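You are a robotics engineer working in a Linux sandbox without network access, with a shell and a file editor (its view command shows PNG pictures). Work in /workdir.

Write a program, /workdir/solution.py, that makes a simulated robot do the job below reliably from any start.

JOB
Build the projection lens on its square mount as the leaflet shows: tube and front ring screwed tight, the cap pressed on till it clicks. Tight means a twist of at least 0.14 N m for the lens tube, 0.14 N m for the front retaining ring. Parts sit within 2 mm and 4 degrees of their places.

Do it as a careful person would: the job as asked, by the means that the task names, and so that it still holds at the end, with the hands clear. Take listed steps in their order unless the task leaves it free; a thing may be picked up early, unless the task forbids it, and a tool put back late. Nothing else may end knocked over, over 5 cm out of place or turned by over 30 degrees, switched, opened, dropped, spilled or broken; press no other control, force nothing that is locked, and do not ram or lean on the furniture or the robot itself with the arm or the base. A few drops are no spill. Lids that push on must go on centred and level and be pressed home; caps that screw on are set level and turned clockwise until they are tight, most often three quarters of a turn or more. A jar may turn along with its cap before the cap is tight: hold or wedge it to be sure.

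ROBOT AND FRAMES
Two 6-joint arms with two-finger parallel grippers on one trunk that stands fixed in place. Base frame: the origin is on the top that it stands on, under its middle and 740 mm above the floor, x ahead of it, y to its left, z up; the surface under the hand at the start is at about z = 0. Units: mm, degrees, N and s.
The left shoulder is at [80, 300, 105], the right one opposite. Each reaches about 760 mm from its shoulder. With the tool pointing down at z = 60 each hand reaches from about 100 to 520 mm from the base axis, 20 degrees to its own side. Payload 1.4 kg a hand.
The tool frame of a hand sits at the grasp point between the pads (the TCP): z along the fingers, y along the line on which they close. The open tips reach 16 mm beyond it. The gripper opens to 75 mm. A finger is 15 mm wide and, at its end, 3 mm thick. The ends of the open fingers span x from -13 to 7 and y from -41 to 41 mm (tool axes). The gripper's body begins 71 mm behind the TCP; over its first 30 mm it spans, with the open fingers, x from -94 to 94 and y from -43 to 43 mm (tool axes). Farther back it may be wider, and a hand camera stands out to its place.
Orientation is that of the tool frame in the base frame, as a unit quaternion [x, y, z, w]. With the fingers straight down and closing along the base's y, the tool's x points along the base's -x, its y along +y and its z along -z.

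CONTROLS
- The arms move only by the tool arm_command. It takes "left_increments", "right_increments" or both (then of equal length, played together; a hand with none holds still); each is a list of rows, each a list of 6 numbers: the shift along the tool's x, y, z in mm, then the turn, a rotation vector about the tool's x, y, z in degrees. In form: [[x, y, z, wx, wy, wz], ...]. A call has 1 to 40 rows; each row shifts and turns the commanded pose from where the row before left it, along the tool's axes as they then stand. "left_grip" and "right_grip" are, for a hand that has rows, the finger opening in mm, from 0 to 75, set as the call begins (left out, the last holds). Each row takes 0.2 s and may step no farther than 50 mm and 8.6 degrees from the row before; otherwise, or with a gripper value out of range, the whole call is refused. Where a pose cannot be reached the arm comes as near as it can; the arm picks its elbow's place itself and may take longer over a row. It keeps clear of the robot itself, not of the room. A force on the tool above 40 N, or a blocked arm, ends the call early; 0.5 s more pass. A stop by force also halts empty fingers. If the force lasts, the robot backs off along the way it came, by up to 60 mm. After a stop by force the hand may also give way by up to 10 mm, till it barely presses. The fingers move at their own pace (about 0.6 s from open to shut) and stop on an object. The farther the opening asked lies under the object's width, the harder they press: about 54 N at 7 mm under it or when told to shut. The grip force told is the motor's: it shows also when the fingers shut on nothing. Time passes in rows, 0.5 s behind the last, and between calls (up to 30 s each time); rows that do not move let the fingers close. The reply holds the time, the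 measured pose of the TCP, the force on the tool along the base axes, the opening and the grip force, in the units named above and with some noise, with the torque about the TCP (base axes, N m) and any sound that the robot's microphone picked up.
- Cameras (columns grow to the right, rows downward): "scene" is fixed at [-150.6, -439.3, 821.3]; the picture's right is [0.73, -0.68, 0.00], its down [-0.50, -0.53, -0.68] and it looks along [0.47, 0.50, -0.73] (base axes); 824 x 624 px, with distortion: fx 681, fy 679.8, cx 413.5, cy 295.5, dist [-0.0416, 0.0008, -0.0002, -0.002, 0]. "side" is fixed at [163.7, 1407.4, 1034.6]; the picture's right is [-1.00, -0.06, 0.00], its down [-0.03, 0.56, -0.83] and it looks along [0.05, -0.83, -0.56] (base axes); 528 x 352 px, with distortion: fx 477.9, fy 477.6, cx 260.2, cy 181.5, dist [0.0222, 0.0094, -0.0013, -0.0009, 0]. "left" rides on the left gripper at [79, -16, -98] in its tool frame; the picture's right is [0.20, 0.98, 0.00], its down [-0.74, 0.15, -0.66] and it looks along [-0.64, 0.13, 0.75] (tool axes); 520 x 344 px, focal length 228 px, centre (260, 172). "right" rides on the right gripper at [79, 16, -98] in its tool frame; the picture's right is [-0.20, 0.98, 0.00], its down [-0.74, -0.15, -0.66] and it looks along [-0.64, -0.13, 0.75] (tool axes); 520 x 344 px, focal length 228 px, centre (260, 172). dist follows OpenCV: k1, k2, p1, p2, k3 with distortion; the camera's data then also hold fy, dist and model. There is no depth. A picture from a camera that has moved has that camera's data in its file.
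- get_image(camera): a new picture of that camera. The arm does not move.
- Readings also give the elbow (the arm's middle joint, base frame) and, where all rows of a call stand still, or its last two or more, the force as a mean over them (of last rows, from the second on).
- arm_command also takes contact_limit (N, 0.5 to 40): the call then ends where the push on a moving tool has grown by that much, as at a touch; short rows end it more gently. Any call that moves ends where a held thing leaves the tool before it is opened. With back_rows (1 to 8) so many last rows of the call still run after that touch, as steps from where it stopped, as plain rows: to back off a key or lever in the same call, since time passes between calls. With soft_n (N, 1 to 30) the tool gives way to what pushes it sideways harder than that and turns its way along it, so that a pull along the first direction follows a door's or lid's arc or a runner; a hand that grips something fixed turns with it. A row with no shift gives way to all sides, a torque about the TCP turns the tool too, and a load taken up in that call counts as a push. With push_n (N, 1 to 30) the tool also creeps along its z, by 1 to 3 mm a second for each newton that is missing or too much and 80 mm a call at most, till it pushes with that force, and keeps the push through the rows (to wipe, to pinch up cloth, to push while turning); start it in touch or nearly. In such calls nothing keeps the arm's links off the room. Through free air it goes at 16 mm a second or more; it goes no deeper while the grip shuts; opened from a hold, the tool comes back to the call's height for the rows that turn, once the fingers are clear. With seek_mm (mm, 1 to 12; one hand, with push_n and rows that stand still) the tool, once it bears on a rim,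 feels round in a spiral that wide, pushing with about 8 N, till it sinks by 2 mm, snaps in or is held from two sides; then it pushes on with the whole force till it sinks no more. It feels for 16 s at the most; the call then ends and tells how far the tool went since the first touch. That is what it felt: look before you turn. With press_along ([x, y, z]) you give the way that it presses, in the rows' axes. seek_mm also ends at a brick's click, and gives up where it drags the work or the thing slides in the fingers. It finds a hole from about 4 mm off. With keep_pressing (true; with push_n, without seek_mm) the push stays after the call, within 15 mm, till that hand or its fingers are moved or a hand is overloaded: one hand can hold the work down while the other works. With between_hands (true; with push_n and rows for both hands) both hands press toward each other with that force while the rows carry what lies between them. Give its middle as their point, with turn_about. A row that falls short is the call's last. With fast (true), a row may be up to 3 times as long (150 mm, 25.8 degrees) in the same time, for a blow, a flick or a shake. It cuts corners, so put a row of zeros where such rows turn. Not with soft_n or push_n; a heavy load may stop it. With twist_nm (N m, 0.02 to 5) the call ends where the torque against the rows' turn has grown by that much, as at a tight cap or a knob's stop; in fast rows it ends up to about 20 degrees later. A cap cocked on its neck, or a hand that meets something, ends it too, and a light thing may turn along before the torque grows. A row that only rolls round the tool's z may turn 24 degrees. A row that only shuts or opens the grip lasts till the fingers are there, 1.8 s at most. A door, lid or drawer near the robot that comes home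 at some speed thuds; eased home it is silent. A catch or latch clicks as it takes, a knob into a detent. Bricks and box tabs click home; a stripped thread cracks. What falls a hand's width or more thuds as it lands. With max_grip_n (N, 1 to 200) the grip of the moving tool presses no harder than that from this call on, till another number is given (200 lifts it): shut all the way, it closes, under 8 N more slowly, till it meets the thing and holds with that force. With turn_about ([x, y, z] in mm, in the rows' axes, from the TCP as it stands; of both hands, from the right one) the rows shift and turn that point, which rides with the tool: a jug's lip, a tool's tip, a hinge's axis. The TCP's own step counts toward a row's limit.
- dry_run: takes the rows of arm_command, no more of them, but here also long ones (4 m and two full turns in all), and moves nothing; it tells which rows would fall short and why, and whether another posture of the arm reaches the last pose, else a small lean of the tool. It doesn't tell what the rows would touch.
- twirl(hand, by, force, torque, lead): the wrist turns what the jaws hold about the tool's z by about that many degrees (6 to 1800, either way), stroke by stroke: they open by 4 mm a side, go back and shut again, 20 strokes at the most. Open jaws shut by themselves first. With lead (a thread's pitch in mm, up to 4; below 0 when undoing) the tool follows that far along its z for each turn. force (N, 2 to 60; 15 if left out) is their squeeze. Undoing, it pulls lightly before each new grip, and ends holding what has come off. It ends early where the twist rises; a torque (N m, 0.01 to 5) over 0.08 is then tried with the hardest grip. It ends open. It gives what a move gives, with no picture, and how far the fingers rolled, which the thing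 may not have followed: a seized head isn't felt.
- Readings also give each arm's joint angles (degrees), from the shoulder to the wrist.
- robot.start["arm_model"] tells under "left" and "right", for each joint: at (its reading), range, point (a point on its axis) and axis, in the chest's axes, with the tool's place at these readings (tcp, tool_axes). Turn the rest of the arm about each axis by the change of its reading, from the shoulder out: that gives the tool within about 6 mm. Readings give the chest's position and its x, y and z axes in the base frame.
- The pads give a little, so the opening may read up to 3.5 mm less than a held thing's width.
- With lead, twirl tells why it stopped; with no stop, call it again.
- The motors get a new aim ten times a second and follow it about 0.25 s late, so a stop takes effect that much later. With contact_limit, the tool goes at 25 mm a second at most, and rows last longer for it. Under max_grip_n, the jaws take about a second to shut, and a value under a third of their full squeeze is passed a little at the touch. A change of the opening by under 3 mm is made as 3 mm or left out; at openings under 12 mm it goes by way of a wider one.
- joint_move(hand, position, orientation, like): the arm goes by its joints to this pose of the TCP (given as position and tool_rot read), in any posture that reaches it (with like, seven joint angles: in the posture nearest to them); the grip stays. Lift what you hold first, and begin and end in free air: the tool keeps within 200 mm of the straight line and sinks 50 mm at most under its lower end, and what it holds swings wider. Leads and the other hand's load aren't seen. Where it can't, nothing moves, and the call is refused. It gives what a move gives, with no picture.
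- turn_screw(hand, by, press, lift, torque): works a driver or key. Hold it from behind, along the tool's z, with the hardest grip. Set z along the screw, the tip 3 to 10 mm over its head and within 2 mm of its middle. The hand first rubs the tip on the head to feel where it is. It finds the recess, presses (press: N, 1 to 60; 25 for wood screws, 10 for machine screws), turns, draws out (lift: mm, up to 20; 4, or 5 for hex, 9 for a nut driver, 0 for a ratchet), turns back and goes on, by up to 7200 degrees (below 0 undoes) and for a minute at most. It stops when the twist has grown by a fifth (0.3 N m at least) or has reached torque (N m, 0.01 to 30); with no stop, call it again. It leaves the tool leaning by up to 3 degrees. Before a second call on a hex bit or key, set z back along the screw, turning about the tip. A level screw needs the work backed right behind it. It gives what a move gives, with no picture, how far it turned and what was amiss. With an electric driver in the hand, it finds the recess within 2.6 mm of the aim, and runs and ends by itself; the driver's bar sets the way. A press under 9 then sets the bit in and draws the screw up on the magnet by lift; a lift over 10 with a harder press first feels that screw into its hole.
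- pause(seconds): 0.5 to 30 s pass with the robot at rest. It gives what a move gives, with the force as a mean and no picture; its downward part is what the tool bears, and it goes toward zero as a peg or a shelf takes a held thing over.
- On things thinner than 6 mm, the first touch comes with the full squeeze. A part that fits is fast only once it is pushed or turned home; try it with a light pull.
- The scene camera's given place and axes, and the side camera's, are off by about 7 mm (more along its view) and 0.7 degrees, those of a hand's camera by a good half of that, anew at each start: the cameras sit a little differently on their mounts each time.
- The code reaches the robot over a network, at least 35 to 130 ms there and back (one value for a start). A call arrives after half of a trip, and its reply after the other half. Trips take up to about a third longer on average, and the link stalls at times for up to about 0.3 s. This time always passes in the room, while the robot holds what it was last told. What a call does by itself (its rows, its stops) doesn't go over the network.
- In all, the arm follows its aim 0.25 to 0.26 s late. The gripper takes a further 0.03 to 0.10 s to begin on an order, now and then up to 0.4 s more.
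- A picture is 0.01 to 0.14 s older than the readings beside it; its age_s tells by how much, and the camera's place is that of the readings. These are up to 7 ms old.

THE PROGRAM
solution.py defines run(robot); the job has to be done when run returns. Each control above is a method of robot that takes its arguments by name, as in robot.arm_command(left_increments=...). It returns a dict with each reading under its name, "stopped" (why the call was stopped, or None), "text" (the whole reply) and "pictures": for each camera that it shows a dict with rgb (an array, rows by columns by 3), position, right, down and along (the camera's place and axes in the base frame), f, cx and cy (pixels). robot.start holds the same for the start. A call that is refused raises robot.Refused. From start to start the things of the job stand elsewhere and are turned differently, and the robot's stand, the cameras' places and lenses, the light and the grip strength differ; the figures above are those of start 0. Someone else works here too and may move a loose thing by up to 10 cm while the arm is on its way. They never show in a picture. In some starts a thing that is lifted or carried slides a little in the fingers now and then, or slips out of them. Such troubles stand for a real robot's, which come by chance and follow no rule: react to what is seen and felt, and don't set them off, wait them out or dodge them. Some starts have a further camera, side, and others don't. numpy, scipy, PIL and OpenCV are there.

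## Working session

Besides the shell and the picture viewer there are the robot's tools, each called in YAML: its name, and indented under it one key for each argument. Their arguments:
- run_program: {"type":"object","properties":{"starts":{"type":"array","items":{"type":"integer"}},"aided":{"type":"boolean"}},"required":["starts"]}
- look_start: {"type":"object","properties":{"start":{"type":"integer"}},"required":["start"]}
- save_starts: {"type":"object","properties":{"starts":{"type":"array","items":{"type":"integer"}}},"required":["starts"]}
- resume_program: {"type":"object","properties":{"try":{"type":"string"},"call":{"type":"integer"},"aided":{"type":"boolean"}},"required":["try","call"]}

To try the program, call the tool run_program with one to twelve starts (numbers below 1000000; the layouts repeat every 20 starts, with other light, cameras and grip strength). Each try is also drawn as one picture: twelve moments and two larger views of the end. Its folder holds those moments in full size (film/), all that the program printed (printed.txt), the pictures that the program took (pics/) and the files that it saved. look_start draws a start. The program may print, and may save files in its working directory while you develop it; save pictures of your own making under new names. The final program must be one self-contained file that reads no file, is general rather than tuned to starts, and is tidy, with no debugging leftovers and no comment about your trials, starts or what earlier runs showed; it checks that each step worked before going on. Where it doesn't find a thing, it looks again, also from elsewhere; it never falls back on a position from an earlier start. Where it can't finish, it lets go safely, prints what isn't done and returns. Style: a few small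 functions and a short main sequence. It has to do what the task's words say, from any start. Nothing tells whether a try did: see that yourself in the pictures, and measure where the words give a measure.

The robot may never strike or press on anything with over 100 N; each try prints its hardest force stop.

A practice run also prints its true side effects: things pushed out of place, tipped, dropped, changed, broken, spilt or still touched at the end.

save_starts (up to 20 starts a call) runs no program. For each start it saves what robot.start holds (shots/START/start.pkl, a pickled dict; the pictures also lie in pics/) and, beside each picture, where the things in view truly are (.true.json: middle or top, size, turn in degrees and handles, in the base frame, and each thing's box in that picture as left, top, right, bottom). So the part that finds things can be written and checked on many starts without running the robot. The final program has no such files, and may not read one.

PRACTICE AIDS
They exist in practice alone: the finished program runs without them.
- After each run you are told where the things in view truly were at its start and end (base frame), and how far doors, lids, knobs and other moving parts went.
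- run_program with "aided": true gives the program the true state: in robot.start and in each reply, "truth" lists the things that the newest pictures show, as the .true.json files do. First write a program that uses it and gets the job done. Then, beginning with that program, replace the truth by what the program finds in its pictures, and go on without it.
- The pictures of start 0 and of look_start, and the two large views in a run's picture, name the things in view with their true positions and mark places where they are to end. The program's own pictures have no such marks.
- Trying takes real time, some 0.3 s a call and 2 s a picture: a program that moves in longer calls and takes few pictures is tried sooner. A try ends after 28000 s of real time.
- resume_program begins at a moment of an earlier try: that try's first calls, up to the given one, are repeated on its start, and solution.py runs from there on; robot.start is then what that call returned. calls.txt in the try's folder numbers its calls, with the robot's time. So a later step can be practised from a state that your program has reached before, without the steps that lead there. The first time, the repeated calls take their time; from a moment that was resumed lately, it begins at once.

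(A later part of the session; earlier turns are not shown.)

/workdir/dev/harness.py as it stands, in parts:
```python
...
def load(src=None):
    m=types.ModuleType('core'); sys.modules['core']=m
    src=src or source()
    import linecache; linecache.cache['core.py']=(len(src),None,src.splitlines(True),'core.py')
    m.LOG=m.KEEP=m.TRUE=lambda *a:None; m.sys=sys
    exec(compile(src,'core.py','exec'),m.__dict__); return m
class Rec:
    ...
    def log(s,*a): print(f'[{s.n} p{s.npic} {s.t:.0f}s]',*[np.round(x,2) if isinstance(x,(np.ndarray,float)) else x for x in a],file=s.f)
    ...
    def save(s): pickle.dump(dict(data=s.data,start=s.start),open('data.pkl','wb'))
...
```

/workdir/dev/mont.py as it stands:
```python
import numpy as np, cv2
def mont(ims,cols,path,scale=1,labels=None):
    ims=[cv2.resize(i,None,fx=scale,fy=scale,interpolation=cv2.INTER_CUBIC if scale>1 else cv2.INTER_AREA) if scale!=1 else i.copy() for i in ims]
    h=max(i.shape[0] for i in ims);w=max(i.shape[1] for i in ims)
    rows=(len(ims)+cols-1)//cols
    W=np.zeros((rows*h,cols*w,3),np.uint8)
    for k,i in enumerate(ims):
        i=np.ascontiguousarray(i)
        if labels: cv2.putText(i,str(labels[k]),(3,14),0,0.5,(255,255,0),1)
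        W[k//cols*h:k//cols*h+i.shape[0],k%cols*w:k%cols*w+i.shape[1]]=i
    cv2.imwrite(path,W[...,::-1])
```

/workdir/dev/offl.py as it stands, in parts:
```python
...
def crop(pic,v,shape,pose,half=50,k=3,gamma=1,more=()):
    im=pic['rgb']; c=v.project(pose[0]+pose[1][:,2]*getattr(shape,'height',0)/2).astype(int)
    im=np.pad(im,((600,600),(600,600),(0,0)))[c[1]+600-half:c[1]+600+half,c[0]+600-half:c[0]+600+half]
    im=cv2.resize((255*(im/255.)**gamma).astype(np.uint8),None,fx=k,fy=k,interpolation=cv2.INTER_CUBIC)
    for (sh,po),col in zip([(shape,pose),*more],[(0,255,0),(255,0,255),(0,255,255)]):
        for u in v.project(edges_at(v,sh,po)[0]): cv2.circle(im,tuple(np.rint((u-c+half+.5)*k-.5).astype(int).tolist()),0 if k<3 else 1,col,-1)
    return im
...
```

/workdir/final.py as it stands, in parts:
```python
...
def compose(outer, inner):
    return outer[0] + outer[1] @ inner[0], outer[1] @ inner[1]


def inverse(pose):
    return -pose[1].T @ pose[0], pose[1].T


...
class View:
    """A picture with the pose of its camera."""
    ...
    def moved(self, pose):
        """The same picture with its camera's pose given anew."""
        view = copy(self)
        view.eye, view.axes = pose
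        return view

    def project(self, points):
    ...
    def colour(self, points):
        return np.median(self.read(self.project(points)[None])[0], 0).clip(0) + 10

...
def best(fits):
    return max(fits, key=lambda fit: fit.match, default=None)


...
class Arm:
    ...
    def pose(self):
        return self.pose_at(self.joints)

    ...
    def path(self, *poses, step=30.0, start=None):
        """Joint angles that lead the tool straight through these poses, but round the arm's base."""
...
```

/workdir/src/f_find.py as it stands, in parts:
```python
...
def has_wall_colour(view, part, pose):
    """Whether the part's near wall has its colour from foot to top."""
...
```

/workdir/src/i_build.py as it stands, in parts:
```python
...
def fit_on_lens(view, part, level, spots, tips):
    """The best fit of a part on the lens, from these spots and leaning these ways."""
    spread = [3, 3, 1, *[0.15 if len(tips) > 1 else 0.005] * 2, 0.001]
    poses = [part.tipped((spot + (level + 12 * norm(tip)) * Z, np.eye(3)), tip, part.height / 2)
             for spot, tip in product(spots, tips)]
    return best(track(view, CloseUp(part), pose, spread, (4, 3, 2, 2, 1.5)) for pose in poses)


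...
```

View /workdir/runs/035_start34/film/07_680s.png

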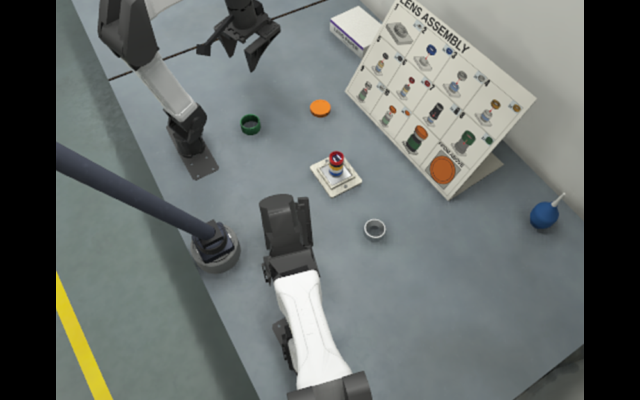

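```bash
cd /workdir && cat dev/plan20.py; cat dev/lying.py; cat dev/runner.py; cat dev/sum.sh
```

```text
import sys; sys.path.insert(0,'/workdir/dev')
from offl import *
import json
def truth(s):
    T={}
    for f in glob.glob(f'/workdir/shots/{s}/pics/*.true.json'):
        for t in json.load(open(f))['things']: T[t['name']]=t
    return T
C.Arm.can_take=lambda s,p:True; C.call_on=lambda *a:0
for s in (map(int,sys.argv[1:]) if sys.argv[1:] else range(20)):
    class R: start=pickle.load(open(f'/workdir/shots/{s}/start.pkl','rb'))
    B=Bench(R); T=truth(s); B.mount=(flat(np.array(T['square lens mount']['centre'])),np.eye(3))
    for P in PARTS:
        t=T[P.name]; c=flat(np.array(t['centre']))
        B.seen[P]=Fit(P.lying(c,t['yaw']*DEG) if t['tilt']>45 else (c,np.eye(3)),None,1)
    out=[]; t0=time.time()
    for P in PARTS:
        o=P.name[:3]+':'
        for k in range(5):
            plan=next(plans(B,P),None)
            if plan is None: o+='NONE'; break
            A,held,goal=plan; g=compose(B.seen[P].pose,inverse(held))
            d=lambda g:f"{wrap(heading(np.cross(g[1][:,1],Z))-A.swing(g[0]))/DEG:.0f}/{np.arctan2(held[1][0,2],-held[1][2,2])/DEG if not is_lying(compose(g,held)) else 180-lean(g[1])/DEG:.0f}"
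            o+=f"{A.side[0]}{d(g)}"
            if goal is None:
                y=yaw_over_lens(B,P,held)-A.swing(B.mount[0]); o+=f'@{y/DEG:.0f}' if abs(y)>.1 else ''; break
            B.seen[P]=Fit(compose(goal,held),None,1); o+=f">({B.seen[P].pose[0][0]:.0f},{B.seen[P].pose[0][1]:.0f}){d(goal)} "
        out.append(o); del B.seen[P]; B.top[2]=max(B.top[2],P.home+P.height)
    print(s,' | '.join(out),f'{time.time()-t0:.1f}s')
"""offline: random lying tubes, kinematics of the whole fetch"""
import sys; sys.path.insert(0,'/workdir/dev')
from offl import *
import json
def truth(s):
    T={}
    for f in glob.glob(f'/workdir/shots/{s}/pics/*.true.json'):
        for t in json.load(open(f))['things']: T[t['name']]=t
    return T
rng=np.random.default_rng(int(sys.argv[1]))
C.Arm.can_take=lambda s,p:True
stat={}
def follow(s,path,grip=None,**o):
    path=s.in_short_steps(path)
    for j in path:
        p=s.pose_at(j)
        cl=B.clearance(p,s.width,TUBE); stat['low']=min(stat['low'],cl)
        if cl<0: pts,rr=hand_balls(p,s.width); i=np.argmin(np.minimum(B.gaps(pts,TUBE),np.where(rr>12,pts[:,2],pts[:,2]+14))-rr); print('   ',[f.name+':'+str(f.lineno) for f in traceback.extract_stack()[-4:-1]],s.side,p[0],s.width,i%11,pts[i],round(cl))
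        if s.load:
            pl,ax=compose(p,s.load[1]); rims=pl+np.vstack([arc(TUBE.radius,l,1,12)[0] for l in (0,TUBE.height)])@ax.T
            if stat['mode']=='travel': stat['load']=min(stat['load'],rims[:,2].min(),B.gaps(rims,TUBE).min()+10)
    s.aim=path[-1].copy(); s.joints=path[-1].copy()
    if grip is not None: s.width=grip
C.Arm.follow=follow
for it in range(int(sys.argv[2])):
    s=rng.integers(20)
    class R: start=pickle.load(open(f'/workdir/shots/{s}/start.pkl','rb'))
    B=Bench(R); T=truth(s); B.mount=(flat(np.array(T['square lens mount']['centre'])),np.eye(3)); B.top[2]=78.5
    for A in B.arms: A.errors[:6]=rng.normal(0,1.8*DEG,6)
    for P in PARTS[6:]: B.seen[P]=Fit((flat(np.array(T[P.name]['centre'])),np.eye(3)),None,1)
    while True:
        c=flat(np.array(T[TUBE.name]['centre']))+flat(rng.normal(0,35,3))
        if B.gaps(c[None]+10*Z)[0]>50 and min(norm(c-A.base) for A in B.arms)<470: break
    yaw=rng.uniform(0,360); B.seen[TUBE]=Fit((TUBE.teetering if it%4==3 else TUBE.lying)(c,yaw*DEG),None,1); o='T '*(it%4==3); stat.update(low=99,load=99,mode='')
    try:
        for A in B.arms: stand_by(A)
        for k in range(5):
            plan=next(plans(B,TUBE),None)
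            if plan is None: o+='NONE'; break
            A,held,goal=plan; place=B.seen[TUBE].pose; g=compose(place,inverse(held)); o+=A.side[0]+'%.0f '%(180-lean(g[1])/DEG)
            over=viewpoint(B,A,TUBE,g); travel(B,A,over,grip=75); stand_by(A); travel(B,A,over,grip=75)
            del B.seen[TUBE]; A.go(shifted(g,(hover(TUBE)-13)*Z),grip=TUBE.opening); A.go(g); A.width=41; A.load=TUBE,held; A.go(shifted(g,28*Z)); stat['mode']='travel'
            if goal is None:
                y=yaw_over_lens(B,TUBE,held); over=holding(held,B.mount[0]+(78.5+44)*Z,y)
                if A.joints_for(over,4) is None: over=raised(A,over,over[0][2])
                travel(B,A,over); o+='ok tip %.0f'%(lean(compose(A.pose,held)[1])/DEG); break
            travel(B,A,shifted(goal,14*Z)); stat['mode']=''; A.go(goal); B.seen[TUBE]=Fit(compose(goal,held),None,0); let_go(A,TUBE,TUBE.opening)
    except Trouble as t: o+='TROUBLE '+str(t)+' '+traceback.format_exc().split('\n')[-6].strip()
    print(s,c[:2].round(),round(yaw),o,'hand %.0f load %.0f'%(stat['low'],stat['load']),flush=True)
import sys; sys.path.insert(0,'/workdir/dev')
from harness import *
def run(robot):
    src=source(); open('core.py','w').write(src)
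    C=load(src); rb=hook(C,robot,())
    try: C.run(rb)
    except Exception: rb.log(traceback.format_exc()); print('EXC')
    rb.log('END'); rb.save()
#!/bin/bash
# one line per event worth a look
for d in /workdir/runs/$1_*; do echo "== $(basename $d) $(tail -1 $d/log.txt | cut -c1-60)"; grep -e TROUBLE -e SLID -e 'NOT SEATED' -e gone -e STOPPED -e Error -e 'Trouble' -e '^\[.*\]     T' $d/log.txt | grep -v 'torque grew' | cut -c1-${2:-170}; done
```

```bash
cd /workdir && cat > solution.py <<'E'
import numpy as np
from PIL import Image
def run(robot):
    print(robot.start["text"])
    for cam in ("scene","right","left","side"):
        try:
            p=robot.get_image(camera=cam)["pictures"][cam]
        except Exception as e: print(cam,e)
E
```

```text
(no output)
```

resume_program:
  try: "035_start34"
  call: 357
  aided: true

```text
start 34: the program ran to its end; ended at 676 s after 4 calls; force stops 0; side effects: ls tube is still touched; picture: runs/036_start34/film.png
truly, at the start (base frame, mm): blue lens cell middle [293.0, 391.0, 8.0], turned 57.0 degrees; spacer ring middle [438.0, -88.0, 8.0], turned -124.0 degrees; gold lens cell middle [346.0, 135.0, 9.0], turned 55.0 degrees; aperture stop middle [160.0, 96.0, 7.0], turned 15.0 degrees; red lens cell middle [451.0, 76.0, 7.0], turned -3.0 degrees; ribbed grip ring middle [218.0, 280.0, 13.0], turned -146.0 degrees; lens tube middle [364.0, -346.0, 23.0], turned 74.0 degrees; front retaining ring middle [324.0, -134.0, 10.0], turned -80.0 degrees; orange dust cap middle [406.0, 241.0, 6.0], turned -82.0 degrees; dust blower middle [665.0, -310.0, 66.0], turned -90.0 degrees; square lens mount middle [330.0, 40.0, 16.0], turned -90.0 degrees; sealed lens paper pack middle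 [660.0, 430.0, 23.0], turned -85.0 degrees; lens leaflet middle [604.0, 57.0, 133.0], turned -87.0 degrees
truly, at the end (base frame, mm): blue lens cell middle [330.0, 41.0, 27.0], turned -8.0 degrees; spacer ring middle [330.0, 41.0, 38.0], turned -83.0 degrees; gold lens cell middle [330.0, 41.0, 50.0], turned 86.0 degrees; aperture stop middle [329.0, 41.0, 61.0], turned 34.0 degrees; red lens cell middle [329.0, 41.0, 71.0], turned 58.0 degrees; ribbed grip ring middle [218.0, 280.0, 13.0], turned -146.0 degrees; lens tube middle [153.0, -65.0, 68.0], turned -117.0 degrees; front retaining ring middle [324.0, -134.0, 10.0], turned -80.0 degrees; orange dust cap middle [406.0, 241.0, 6.0], turned -82.0 degrees; square lens mount middle [330.0, 40.0, 16.0], turned -90.0 degrees; sealed lens paper pack middle [660.0, 430.0, 23.0], turned -85.0 degrees
t: 675.1
left_position: [251.0, 349.8, 160.2]
left_tool_rot: [-0.132, 0.99, -0.023, 0.038]
left_force: [0.6, -0.6, 0.0]
left_torque: [0.02, -0.02, 0.07]
left_width: 74.9
left_grasp_force: 0.1
left_joint angles: [-17.0, -9.6, 0.0, 104.9, 81.0, 86.7, -1.7]
left_elbow: [37.1, 293.0, 365.0]
right_position: [145.8, -58.8, 77.5]
right_tool_rot: [-0.468, 0.76, 0.228, 0.389]
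right_force: [-0.5, -5.6, 28.3]
right_torque: [-4.22, 2.35, 0.29]
right_width: 41.4
right_grasp_force: 32.9
right_joint angles: [76.7, -42.0, 0.0, 156.0, 13.3, 101.7, 7.6]
right_elbow: [23.8, -452.0, 300.9]
right joints allow a turn about the tool's z of: [110.0, 0.0]
chest position: [-0.0, -0.0, 105.0]
chest axes: [[1.0, 0.0, 0.0], [0.0, 1.0, 0.0], [0.0, 0.0, 1.0]]
```

```bash
cd /workdir && ls runs/036_start34/pics runs/036_start34/film; cat runs/036_start34/printed.txt | tail -5
```

```text
runs/036_start34/film:
00_0s.png
01_36s.png
02_59s.png
03_98s.png
04_128s.png
05_165s.png
06_213s.png
07_273s.png
08_353s.png
09_464s.png
10_581s.png
11_676s.png

runs/036_start34/pics:
403_scene.json
403_scene.png
404_right.json
404_right.png
405_left.json
405_left.png
406_side.json
406_side.png
right_joint angles: [76.7, -42.0, 0.0, 156.0, 13.3, 101.7, 7.6]
right_elbow: [23.8, -452.0, 300.9]
right joints allow a turn about the tool's z of: [110.0, 0.0]
chest position: [-0.0, -0.0, 105.0]
chest axes: [[1.0, 0.0, 0.0], [0.0, 1.0, 0.0], [0.0, 0.0, 1.0]]
```

View /workdir/runs/036_start34/film.png

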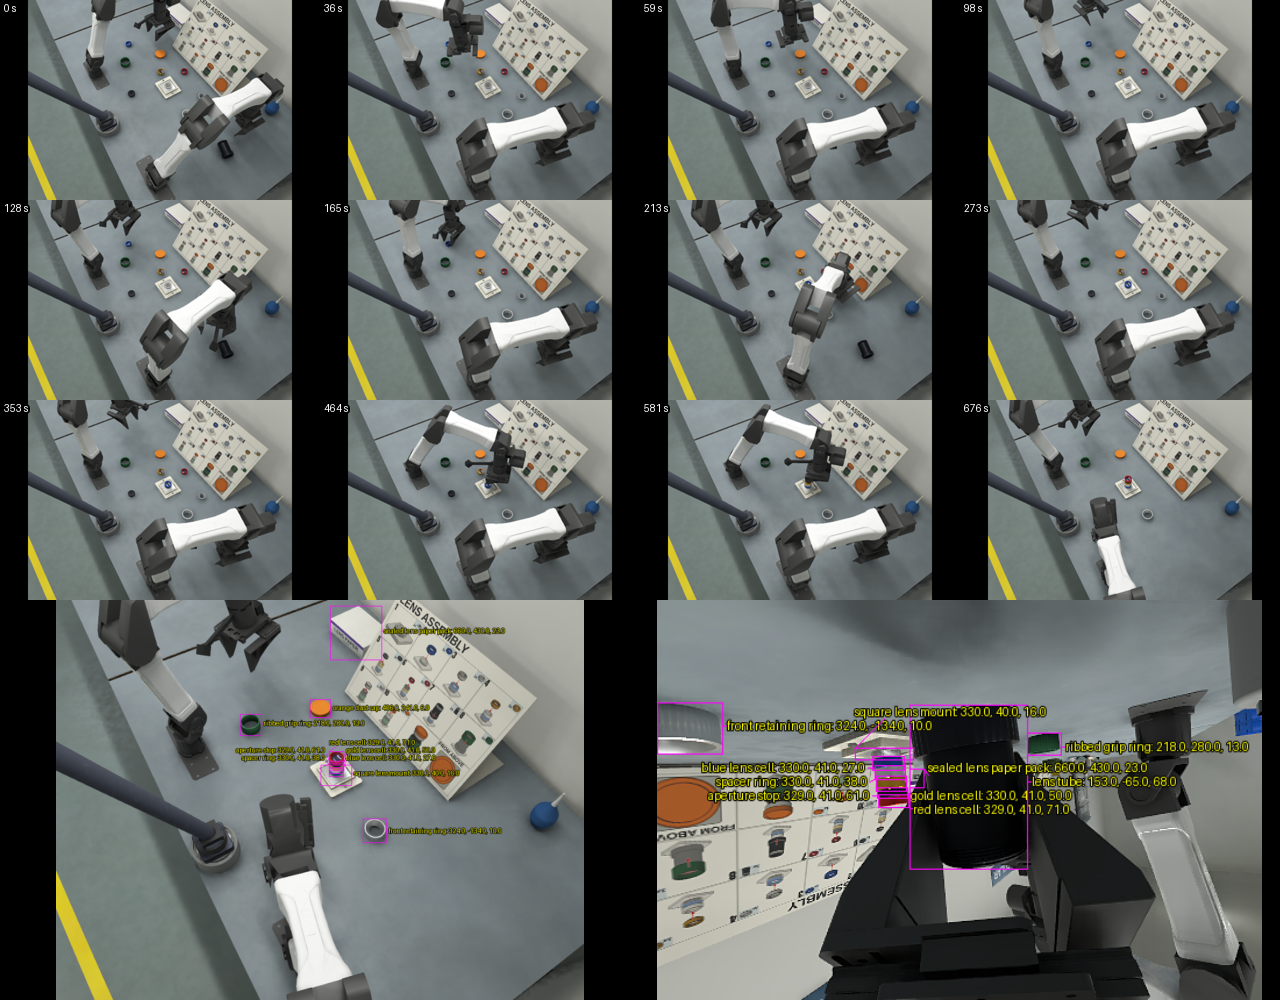

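```bash
cd /workdir && python3 -c "
from PIL import Image
a=Image.open('runs/036_start34/pics/406_side.png'); b=Image.open('runs/036_start34/pics/403_scene.png'); c=Image.open('runs/036_start34/pics/405_left.png')
print(a.size,b.size)
o=Image.new('RGB',(1900,704))
o.paste(a.resize((a.width*2,a.height*2),Image.LANCZOS),(0,0)); o.paste(b,(1060,0)); o.save('/tmp/o.png')"
```

```text
(528, 352) (824, 624)
```

View /tmp/o.png

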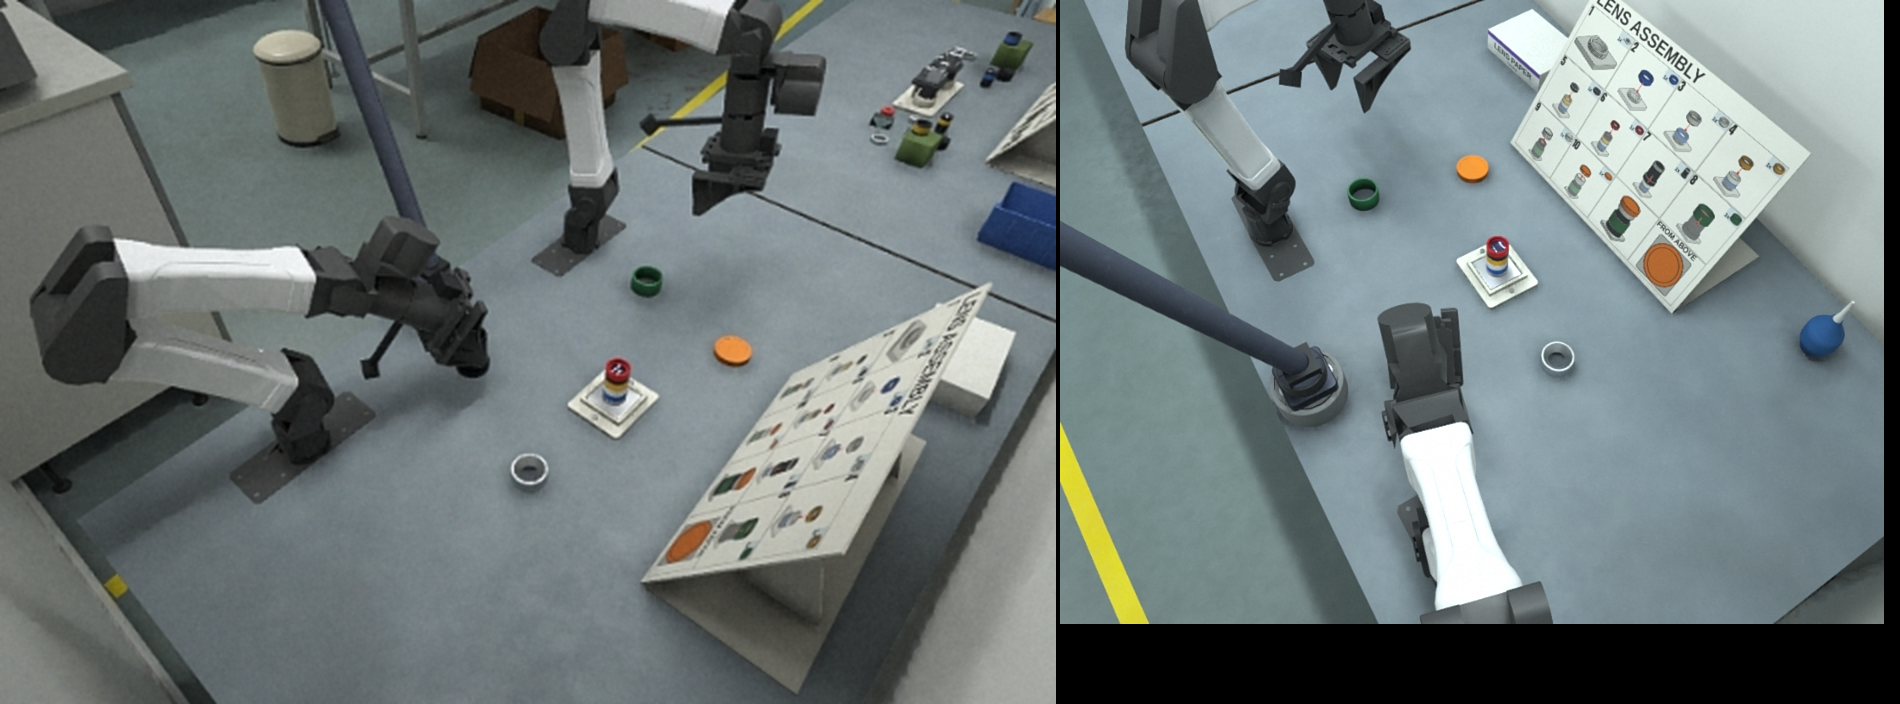

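```bash
cd /workdir && cat > /tmp/p34.py <<'E'
import sys,pickle,json,numpy as np
sys.path.insert(0,'/workdir/dev')
import harness
from PIL import Image
C=harness.load()
np.set_printoptions(precision=1,suppress=True)
def V(n):
    j=json.load(open(f'/workdir/runs/036_start34/pics/{n}.json')); j['rgb']=np.array(Image.open(f'/workdir/runs/036_start34/pics/{n}.png').convert('RGB')); return C.View(j),j
v,j=V('406_side')
def ray(v,px):
    d=v.axes@np.array([(px[0]-j['cx'])/j['f'],(px[1]-j['cy'])/j['f'],1]); return d
for name,px in dict(cam=(185,184),plate1=(179,197),plate2=(188,207),plate3=(116,238),plate4=(126,251)).items():
    d=ray(v,px)
    if name=='cam':
        for y in (-150,-170,-190,-210): print(name,v.eye+d*(y-v.eye[1])/d[1])
    else: print(name,v.eye+d*(0-v.eye[2])/d[2])
print(v.project(np.array([[330,40,8.],[153,-65,68]])))
r,jr=V('404_right'); print(r.eye)
E
python3 /tmp/p34.py; python3 -c "
from PIL import Image
a=Image.open('/workdir/runs/036_start34/pics/406_side.png').crop((100,100,270,260)); a.resize((1020,960),Image.LANCZOS).save('/tmp/o.png')"
```

```text
cam [  17.5 -150.    -1.9]
cam [  52.3 -170.    40.8]
cam [  87.1 -190.    83.5]
cam [ 121.9 -210.   126.2]
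plate1 [  45.6 -195.4    0. ]
plate2 [  93.7 -201.7    0. ]
plate3 [  32.8 -396.5    0. ]
plate4 [  86.3 -401.1    0. ]
[[305.7 199. ]
 [235.  174.3]]
[  74.2 -163.3   72.1]
```

View /tmp/o.png

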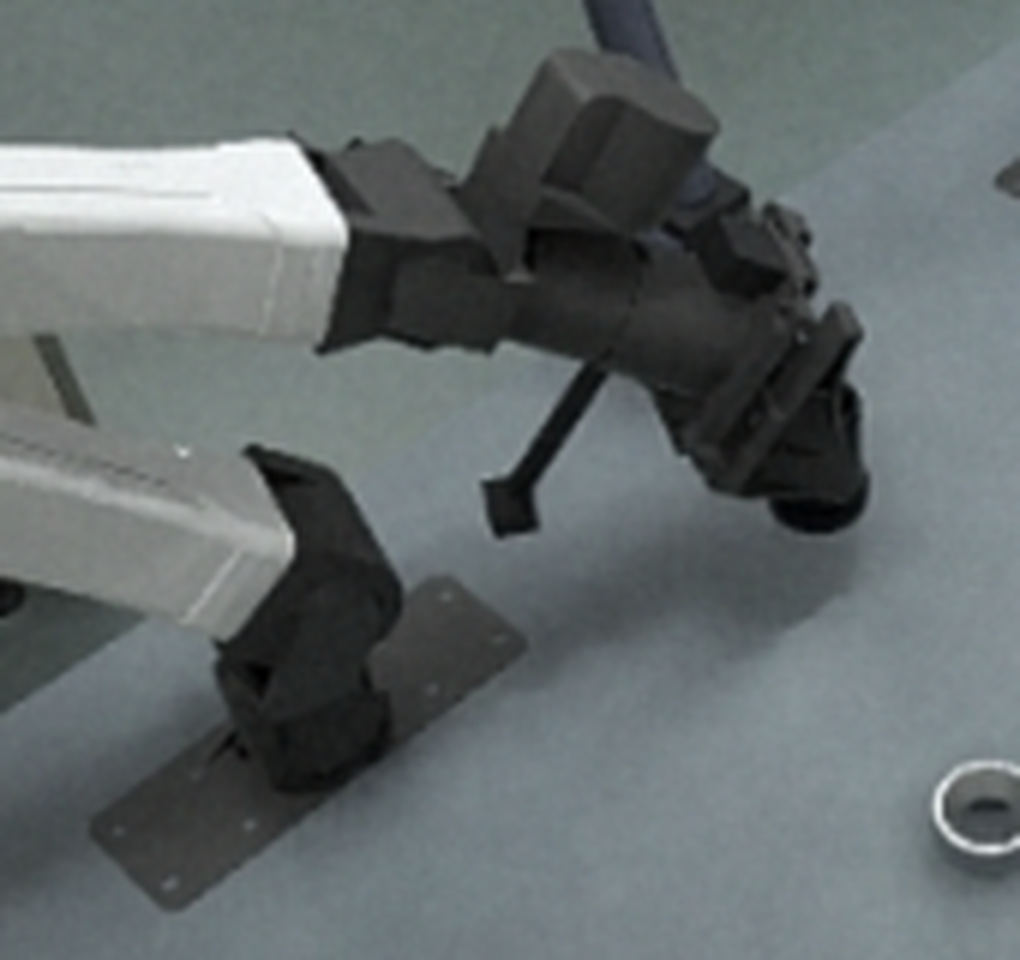

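```bash
cd /workdir && grep -v -e '   step' -e travel runs/035_start66/log.txt | sed -n '/plan aperture/,$p' | grep -v TEXT | head -60 | cut -c1-220; cat src/e_parts.py | sed -n 95,168p; cat src/f_find.py
```

```text
[162 p47 272s] plan aperture stop right [ 430.58 -124.11   -2.46] False roll 90.0 lean 0.0 None
[165 p48 282s]   look 0.98 [-4.15 -4.25  4.57] [-0.03 -0.01 -0.01] T[83.  48.   0.5] 0 80.0
[168 p48 289s]   desc 8.5 [ 1.22  2.14 13.11] [ 0.3  -0.43  0.07] [2.1 0.9 1.6]
[169 p48 290s]   desc 1.95 [-0.12  0.38  6.82] [ 0.27 -0.27 -0.03] [1.5 0.9 0.7]
[170 p48 291s]   desc -3.05 [1.08 0.67 5.09] [ 0.4  -0.49 -0.02] [-1.3 -0.5  2.5]
[171 p48 292s]   desc -8.05 [ 1.79  0.67 -0.45] [ 0.17 -0.21 -0.09] [0.6 0.7 2.3]
[172 p48 294s]   grip 33.2 [ 0.79  0.38 -2.7 ]
[177 p49 309s]   held 33.2 0.62 [-0.01 -0.02 18.8 ] [ 0.11 -0.28  0.62] [-0.02  0.39  0.  ] T[ 0.   0.  75.5] 0 -12.0
[179 p50 314s]   held 33.2 0.5 [ 0.1  -0.3  19.42] [ 2.    0.37 -1.97] [ 0.02 -2.34 -0.  ] T[ 1.   0.  69.5] 1 -12.0
[179 p50 314s]   plate 0.83 [-0.04 -0.03 -0.  ] seen [-0.97 -0.68 71.99] yaw 0.0
[180 p50 316s]   desc 13.59 [-1.21 -0.77 13.61] [-0.64  0.85 -0.07] [-4.3 -2.2 -1. ]
[181 p50 316s]   desc 10.59 [-0.41 -0.47 11.93] [-0.55  0.99 -0.07] [-3.8 -0.8 -0.4]
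[182 p50 317s]   desc 7.59 [2.1  0.88 7.85] [-0.05  0.27 -0.1 ] [2.  1.8 0.5]
[183 p50 318s]   desc 4.59 [2.   0.78 7.12] [-0.    0.05 -0.09] [3.5 3.4 3.4]
[184 p50 319s]   desc 1.59 [1.49 0.88 6.58] [ 0.18 -0.26 -0.09] [3.5 2.  4.4]
[185 p50 319s]   desc -1.41 [1.37 0.68 6.4 ] [ 0.55 -0.89 -0.09] [4.8 2.5 4.9]
[186 p50 320s]   desc -4.41 [0.85 0.18 5.7 ] [ 0.54 -0.77  0.27] [4.3 2.2 5.5]
[187 p50 321s]   desc -7.41 [0.76 0.28 5.4 ] [ 0.54 -0.77  0.27] [1.4 1.9 6.6]
[188 p50 322s]   height 5.4 [ 0.35 -0.01  6.12]
[189 p51 322s]   down T[ 3.   1.  58.5] 5 -12.0
[193 p52 326s]   after aperture stop 0.54 [-1.07 -0.95  0.14] 0.83 10.45 False T[ 2.   1.  57.5] 12 -12.0
[193 p52 326s]   NOT SEATED aperture stop 0.87 [ 2.28  0.59 60.22] 10.28
[193 p52 326s]   after gold lens cell 0.5 [-0.85 -0.82  0.37] 0.51 4.52 True T[-1.  -1.  42.5] 0 59.0
[415 p160 760s] plan aperture stop left [484.77 111.59  -0.15] False roll 15.84 lean 30.0 [251.05  -0.47  19.89]
[419 p161 776s]   gone T[ 2.   1.  57.5] 12 -12.0
[419 p161 776s] TROUBLE the aperture stop was not found within reach
[420 p162 776s]     T[ 2.   1.  57.5] 12 -12.0
[427 p163 786s]   after aperture stop 0.54 [-0.51 -1.03  0.28] 0.82 10.52 False T[ 2.   1.  57.5] 12 -12.0
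[427 p163 786s]   NOT SEATED aperture stop 0.86 [ 2.92  0.85 59.06] 10.18
[427 p163 786s]   after gold lens cell 0.44 [-0.78 -0.77  0.07] 0.54 6.49 True T[-1.  -1.  42.5] 0 59.0
[647 p271 1230s] TROUBLE the aperture stop was not found within reach
[648 p272 1230s]     T[ 2.   1.  57.5] 12 -12.0
[654 p273 1237s]   after aperture stop 0.61 [-0.26 -0.8   0.31] 0.68 8.4 False T[ 2.   1.  57.5] 12 -12.0
[654 p273 1237s]   NOT SEATED aperture stop 0.9 [ 3.39  0.75 58.91] 11.58
[654 p273 1237s]   after gold lens cell 0.49 [-0.58 -0.61 -0.18] 0.55 6.06 True T[-1.  -1.  42.5] 0 59.0
[874 p381 1680s] TROUBLE the aperture stop was not found within reach
[875 p382 1680s]     T[ 2.   1.  57.5] 12 -12.0
[881 p383 1687s]   after aperture stop 0.53 [-0.54 -0.91  0.34] 0.88 6.19 False T[ 2.   1.  57.5] 12 -12.0
[881 p383 1687s]   NOT SEATED aperture stop 0.89 [ 2.24  0.75 60.26] 10.73
[881 p383 1687s]   after gold lens cell 0.44 [-0.63 -0.78  0.21] 0.54 5.38 True T[-1.  -1.  42.5] 0 59.0
[1101 p491 2134s] TROUBLE the aperture stop was not found within reach
[1102 p492 2134s]     T[ 2.   1.  57.5] 12 -12.0
[1108 p493 2142s]   after aperture stop 0.55 [-0.77 -0.85  0.09] 0.87 9.8 False T[ 2.   1.  57.5] 12 -12.0
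[1108 p493 2142s]   NOT SEATED aperture stop 0.89 [ 2.65  0.79 60.05] 12.62
[1108 p493 2142s]   after gold lens cell 0.44 [-0.66 -0.64 -0.07] 0.5 7.64 True T[-1.  -1.  42.5] 0 59.0
[1328 p601 2570s] TROUBLE the aperture stop was not found within reach
[1329 p602 2570s]     T[ 2.   1.  57.5] 12 -12.0
[1335 p603 2577s]   after aperture stop 0.51 [-0.74 -0.61  0.12] 0.85 7.07 False T[ 2.   1.  57.5] 12 -12.0
[1335 p603 2577s]   NOT SEATED aperture stop 0.89 [ 2.65  0.88 59.97] 12.54
[1335 p603 2577s]   after gold lens cell 0.46 [-0.64 -0.48 -0.16] 0.54 5.63 True T[-1.  -1.  42.5] 0 59.0
[1555 p711 3030s] TROUBLE the aperture stop was not found within reach
[1556 p712 3030s]     T[ 2.   1.  57.5] 12 -12.0
[1562 p713 3038s]   after aperture stop 0.62 [4.55 1.06 0.74] 0.93 11.09 True T[ 2.   1.  57.5] 12 -12.0
[1562 p713 3038s]   NOT SEATED aperture stop 0.91 [ 3.36  0.86 58.75] 11.59
[1562 p713 3038s]   after gold lens cell 0.46 [-0.61 -0.68 -0.13] 0.53 6.94 True T[-1.  -1.  42.5] 0 59.0
[1782 p821 3499s] TROUBLE the aperture stop was not found within reach
[1783 p822 3499s]     T[ 2.   1.  57.5] 12 -12.0
[1789 p823 3507s]   after aperture stop 0.55 [-0.52 -0.67 -0.01] 0.88 10.9 False T[ 2.   1.  57.5] 12 -12.0
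[1789 p823 3507s]   NOT SEATED aperture stop 0.91 [ 2.75  0.93 59.38] 10.11
[1789 p823 3507s]   after gold lens cell 0.44 [-0.67 -0.58 -0.01] 0.58 5.69 True T[-1.  -1.  42.5] 0 59.0
    def __init__(self, part, inner):
        self.edges = joined([arc(part.radius, part.height, 1), arc(*inner, -1)])

    def outline(self, eye):
        return self.edges


class CloseUp:
    """A part as it shows from near by: with its opening, and bare metal against any backdrop."""

    def __init__(self, part):
        self.part, self.shade = part, part.shade * (not part.rims)

    def outline(self, eye):
        openings = [arc(*self.part.bore, -1)] if self.part.bore else []
        return joined([self.part.outline(eye), *openings])


class Fixture:
    """The pale plate that holds the mount."""

    shade = BRIGHT

    @staticmethod
    def outline(eye=None):
        along = np.linspace(-1, 1, 20)[:, None]
        sides = [(sign * out, side) for sign in (1, -1) for out, side in ((X, Y), (Y, X))]
        points = [out * (PLATE @ np.abs(out)) + along * side * (PLATE @ side - 9) + PLATE * Z
                  for out, side in sides]
        return (np.vstack(points), np.repeat([side for _, side in sides], len(along), 0),
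                np.repeat([out for out, _ in sides], len(along), 0))


def joined(edges):
    return [np.vstack(column) for column in zip(*edges)]


def arc(radius, level, way, count=48):
    angles = np.arange(count) * 2 * np.pi / count
    radial = np.stack([np.cos(angles), np.sin(angles), 0 * angles], 1)
    return radius * radial + level * Z, np.cross(Z, radial), way * radial


def wall_outline(wall, eye):
    """The pieces of a cylinder's silhouette."""
    radius, foot, top = wall
    edges = []
    for level, way in ((foot, -1), (top, 1)):
        points, tangents, radial = arc(radius, level, 1)
        shown = (radial @ eye > radius) != (way * (eye[2] - level) > 0)
        edges.append((points[shown], tangents[shown], (radial + way * Z)[shown] / 2 ** 0.5))
    if norm(eye[:2]) > 1.2 * radius:
        levels = np.arange(foot + 2, top - 1, 3.0)[:, None]
        for way in (1, -1):
            radial = turn(Z * (heading(eye) + way * np.arccos(radius / norm(eye[:2])))) @ X + 0 * levels
            edges.append((radius * radial + levels * Z, Z + 0 * radial, radial))
    return edges


BLACK, METAL = Look((-0.4, -0.4, -0.4), (0, 0)), Look((0.33, 0.33, 0.33), (0, 0))
BLUE = Part("blue lens cell", [(16.65, 4, 15)], Look((-1, 0, 0.6), (-0.3, 0.45)), 11.5, 19.5, 19.5, bore=(10.8, 9.4))
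SPACER = Part("spacer ring", [(17.05, 4, 16)], METAL, 12.5, 30.5, 30.5, 
              rims=((13.75, 16), (10.8, 12)), bore=(10.8, 12))
GOLD = Part("gold lens cell", [(16.65, 4, 17)], Look((0.6, 0, -1), (0.25, -0.6)), 13.5, 42.5, 42.5, bore=(10.8, 11.6))
STOP = Part("aperture stop", [(16.8, 4, 13)], BLACK, 9.5, 55.5, 55.5)
RED = Part("red lens cell", [(16.6, 4, 14)], Look((0.6, -1, 0), (0.95, 0)), 10.5, 64.5, 64.5, bore=(10.8, 8.6))
TUBE = Part("lens tube", [(24.5, 0, 13.3), (21.1, 13.3, 63)], BLACK, 28, 19.5, 15.5)
GRIP = Part("ribbed grip ring", [(25.2, 0, 26)], Look((-1, 0.6, 0), (-0.35, -0.25)), 20, 66.5, 29, wall=4.5)
FRONT = Part("front retaining ring", [(24.1, 0, 20)], METAL, 10, 76, 72, rims=((21.15, 20), (12.4, 9.3)))
CAP = Part("orange dust cap", [(27.35, 0, 12)], Look((0.6, 0, -1), (0.45, -0.5)), 8, 86, 85)
CELLS = [BLUE, SPACER, GOLD, STOP, RED]
PARTS = [*CELLS, TUBE, GRIP, FRONT, CAP]


# ---------------------------------------------------------------- finding

def find_fixture(view, guess, slack):
    spread = [slack / 2] * 3 + [0.12 * slack * DEG] * 3
    return track(view, Fixture, slide(view, Fixture, [guess], slack)[0], spread)


def search_fixture(view):
    """The fixture's pose, if it shows whole anywhere in a picture."""
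    points, _, outward = Fixture.outline()
    spots = [(score, (spot, axes)) for axes in map(turn, np.arange(-90, 90, 10)[:, None] * DEG * Z)
             for score, spot in likely_spots(view, (points - 2 * outward) @ axes.T,
                                             (points + 3 * outward) @ axes.T, BRIGHT, 1)]
    for _, pose in sorted(spots, key=lambda pair: -pair[0])[:4]:
        fit = track(view, Fixture, pose, [15] * 3 + [4 * DEG] * 3)
        if fit.match > 0.9:
            return flat(fit.pose[0]), turn(Z * heading(fit.pose[1][:, 0]))
    return None


def has_tint(part, colour, against, neutral):
    """Whether a colour is the part's; a grey part may be tinted by as much as neutral."""
    ratio = np.log(colour / against)
    tint, wanted = ratio[[0, 2]] - ratio[1], np.array(part.look.tint)
    if wanted.any():
        return norm(tint) > 0.2 and abs(wrap(heading(tint) - heading(wanted))) < 36 * DEG
    return norm(tint) < neutral


def has_wall_colour(view, part, pose):
    """Whether the part's near wall has its colour from foot to top."""
    radius, foot, top = part.walls[-1]
    for level in foot + (top - foot) * np.array([0.45, 0.6, 0.8]):
        points, _, radial = (edge @ pose[1].T for edge in arc(radius, level, 1))
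        near = np.argsort(radial @ (pose[0] - view.eye))[:14]
        if not has_tint(part, view.colour(pose[0] + points[near]), view.grey, 0.35):
            return False
    return True


def has_colour(view, part, pose):
    """Whether the picture has the part's colour just inside its outline."""
    points, _, outward = (edge[:48] if part.rims else edge for edge in edges_at(view, part.shapes[0], pose))
    inner, outer = (view.colour(points + way * outward) for way in (-1.7, 6))
    brighter = np.log(inner / outer).mean()
    if part.rims and (brighter < 0 or not has_wall_colour(view, part, pose)):
        return False
    return has_tint(part, inner, outer, 0.1 + 0.05 * abs(brighter)) and (part.look is not BLACK or brighter < -0.55)


def find_part(view, part, poses, slack):
    """The part's fit near one of these poses, or None if it isn't there."""
    poses = [pose for pose in slide(view, part.shapes[0], poses, slack)[:5] if has_colour(view, part, pose)]
    fit = best(track(view, shape, pose, [6, 6, 3, 0.005, 0.005, 0.2], (6, 4, 3, 2, 1.5))
               for pose, shape in product(poses, part.shapes))
    return fit if fit and fit.match > 0.5 and has_colour(view, part, fit.pose) else None


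def search_part(view, part):
    """Every fit of a part, standing or tipped over, anywhere in a picture."""
    radius = part.walls[-1][0]
    inner, outer = (arc(radius + way, part.height, 1)[0] for way in (-1.5, 3))
    if part.rims:
        outer = np.vstack([outer, arc(part.rims[0][0] - 2.5, part.height, 1)[0]])
    fits = [find_part(view, part, [(spot, np.eye(3))], 7.5)
            for _, spot in likely_spots(view, inner, outer, part.shade, 4)]
    if part is TUBE:
        inner = np.vstack([arc(size, radius, 1)[0] for size in (8, 18, 28)])
        spots = likely_spots(view, inner, arc(55, radius, 1)[0], part.shade, 6)
        fits += [find_part(view, part, [rest(spot, yaw) for yaw in np.arange(0, 360, 20) * DEG], 15)
                 for (_, spot), rest in product(spots, (part.lying, part.teetering))]
    return [fit for fit in fits if fit]
```

```bash
cd /workdir && cat dev/offl.py; cat > /tmp/w.py <<'E'
import sys; sys.path.insert(0,'/workdir/dev')
from offl import *
d=pickle.load(open('/workdir/runs/035_start66/data.pkl','rb'))
k=[r for r in d['data'] if r['tag']=='after' and r['part']==STOP.name][0]
v=View(k['pic'],k['eye']); v=v.moved(compose(inverse(k['extra']),(v.eye,v.axes)))
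fit=best(fit_on_lens(v,STOP,l,6*AROUND,0.2*AROUND) for l in [STOP.home+2])
print(fit.match,fit.pose, has_wall_colour(v,STOP,fit.pose), v.grey)
part=STOP;pose=fit.pose
radius, foot, top = part.walls[-1]
for level in foot + (top - foot) * np.array([0.45, 0.6, 0.8]):
    points, _, radial = (edge @ pose[1].T for edge in arc(radius, level, 1))
    near = np.argsort(radial @ (pose[0] - v.eye))[:14]
    c=v.colour(pose[0] + points[near]); r=np.log(c/v.grey); print(c,r[[0,2]]-r[1])
from PIL import Image
px=v.project(np.array([[0,0,55.]]))[0]
Image.fromarray(k['pic']['rgb']).crop((int(px[0])-50,int(px[1])-50,int(px[0])+50,int(px[1])+50)).resize((700,700),Image.BICUBIC).save('/tmp/o.png')
E
python3 /tmp/w.py
```

```text
import sys; sys.path.insert(0,'/workdir/dev')
from harness import *
from mont import mont
C=load(); globals().update({k:v for k,v in C.__dict__.items() if k[0]!='_'})
def dataset(path):
    P=pickle.load(open(path,'rb'))
    class R: start=P['start']
    B=Bench(R); T={}
    for d in P['data']: T.update(d['truth'])
    for d in P['data']:
        if d['tag']!='scene':
            d['arm']=A=B.arms[d['side']=='right']; A.camera_shifts=d['shifts']
    return B,P['data'],T
def view_of(d):
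    if d['tag']=='scene': return View(d['pic'])
    A=d['arm']; return View(d['pic'],compose(A.pose_at(d['joints']),A.camera))
def calibrated(path):
    B,D,T=dataset(path); B.mount=m=(flat(np.array(T['square lens mount']['centre'])),np.eye(3))
    for A in B.arms:
        k=0
        for d in sorted([d for d in D if d.get('arm') is A],key=lambda d:d['tag']):
            A.joints=d['joints']; f=find_fixture(view_of(d),m,36 if k==0 else 10)
            if f.match>(.6 if d['tag']=='cal' else .85): A.learn_joints(f,m); k+=1
    return B,D,T
def crop(pic,v,shape,pose,half=50,k=3,gamma=1,more=()):
    im=pic['rgb']; c=v.project(pose[0]+pose[1][:,2]*getattr(shape,'height',0)/2).astype(int)
    im=np.pad(im,((600,600),(600,600),(0,0)))[c[1]+600-half:c[1]+600+half,c[0]+600-half:c[0]+600+half]
    im=cv2.resize((255*(im/255.)**gamma).astype(np.uint8),None,fx=k,fy=k,interpolation=cv2.INTER_CUBIC)
    for (sh,po),col in zip([(shape,pose),*more],[(0,255,0),(255,0,255),(0,255,255)]):
        for u in v.project(edges_at(v,sh,po)[0]): cv2.circle(im,tuple(np.rint((u-c+half+.5)*k-.5).astype(int).tolist()),0 if k<3 else 1,col,-1)
    return im
BY={P.name:P for P in PARTS}
def records(pattern,tag=None,part=None):
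    for p in sorted(glob.glob(f'/workdir/runs/{pattern}/data.pkl')):
        for d in pickle.load(open(p,'rb'))['data']:
            if 'tag' in d and 'part' in d and (tag is None or d['tag']==tag) and (part is None or d['part']==part.name):
                d['run']=p.split('/')[-2].replace('_start','/'); d['view']=View(d['pic'],d['eye']); d['P']=BY[d['part']]
                T=d['truth']
                if d['part'] in T and 'square lens mount' in T:
                    t=T[d['part']]; d['foot']=np.array(t['centre'])-flat(np.array(T['square lens mount']['centre']))-Z*d['P'].height/2; d['tilt']=t['tilt']
                yield d
0.8653846383094788 (array([ 2.28,  0.59, 60.22]), array([[ 0.99, -0.01, -0.17],
       [-0.  ,  1.  , -0.06],
       [ 0.17,  0.06,  0.98]])) False [130.97 140.54 139.77]
[82.89 68.58 41.74] [ 0.26 -0.49]
[76.01 64.21 41.51] [ 0.24 -0.43]
[65.19 57.23 43.94] [ 0.2  -0.26]
```

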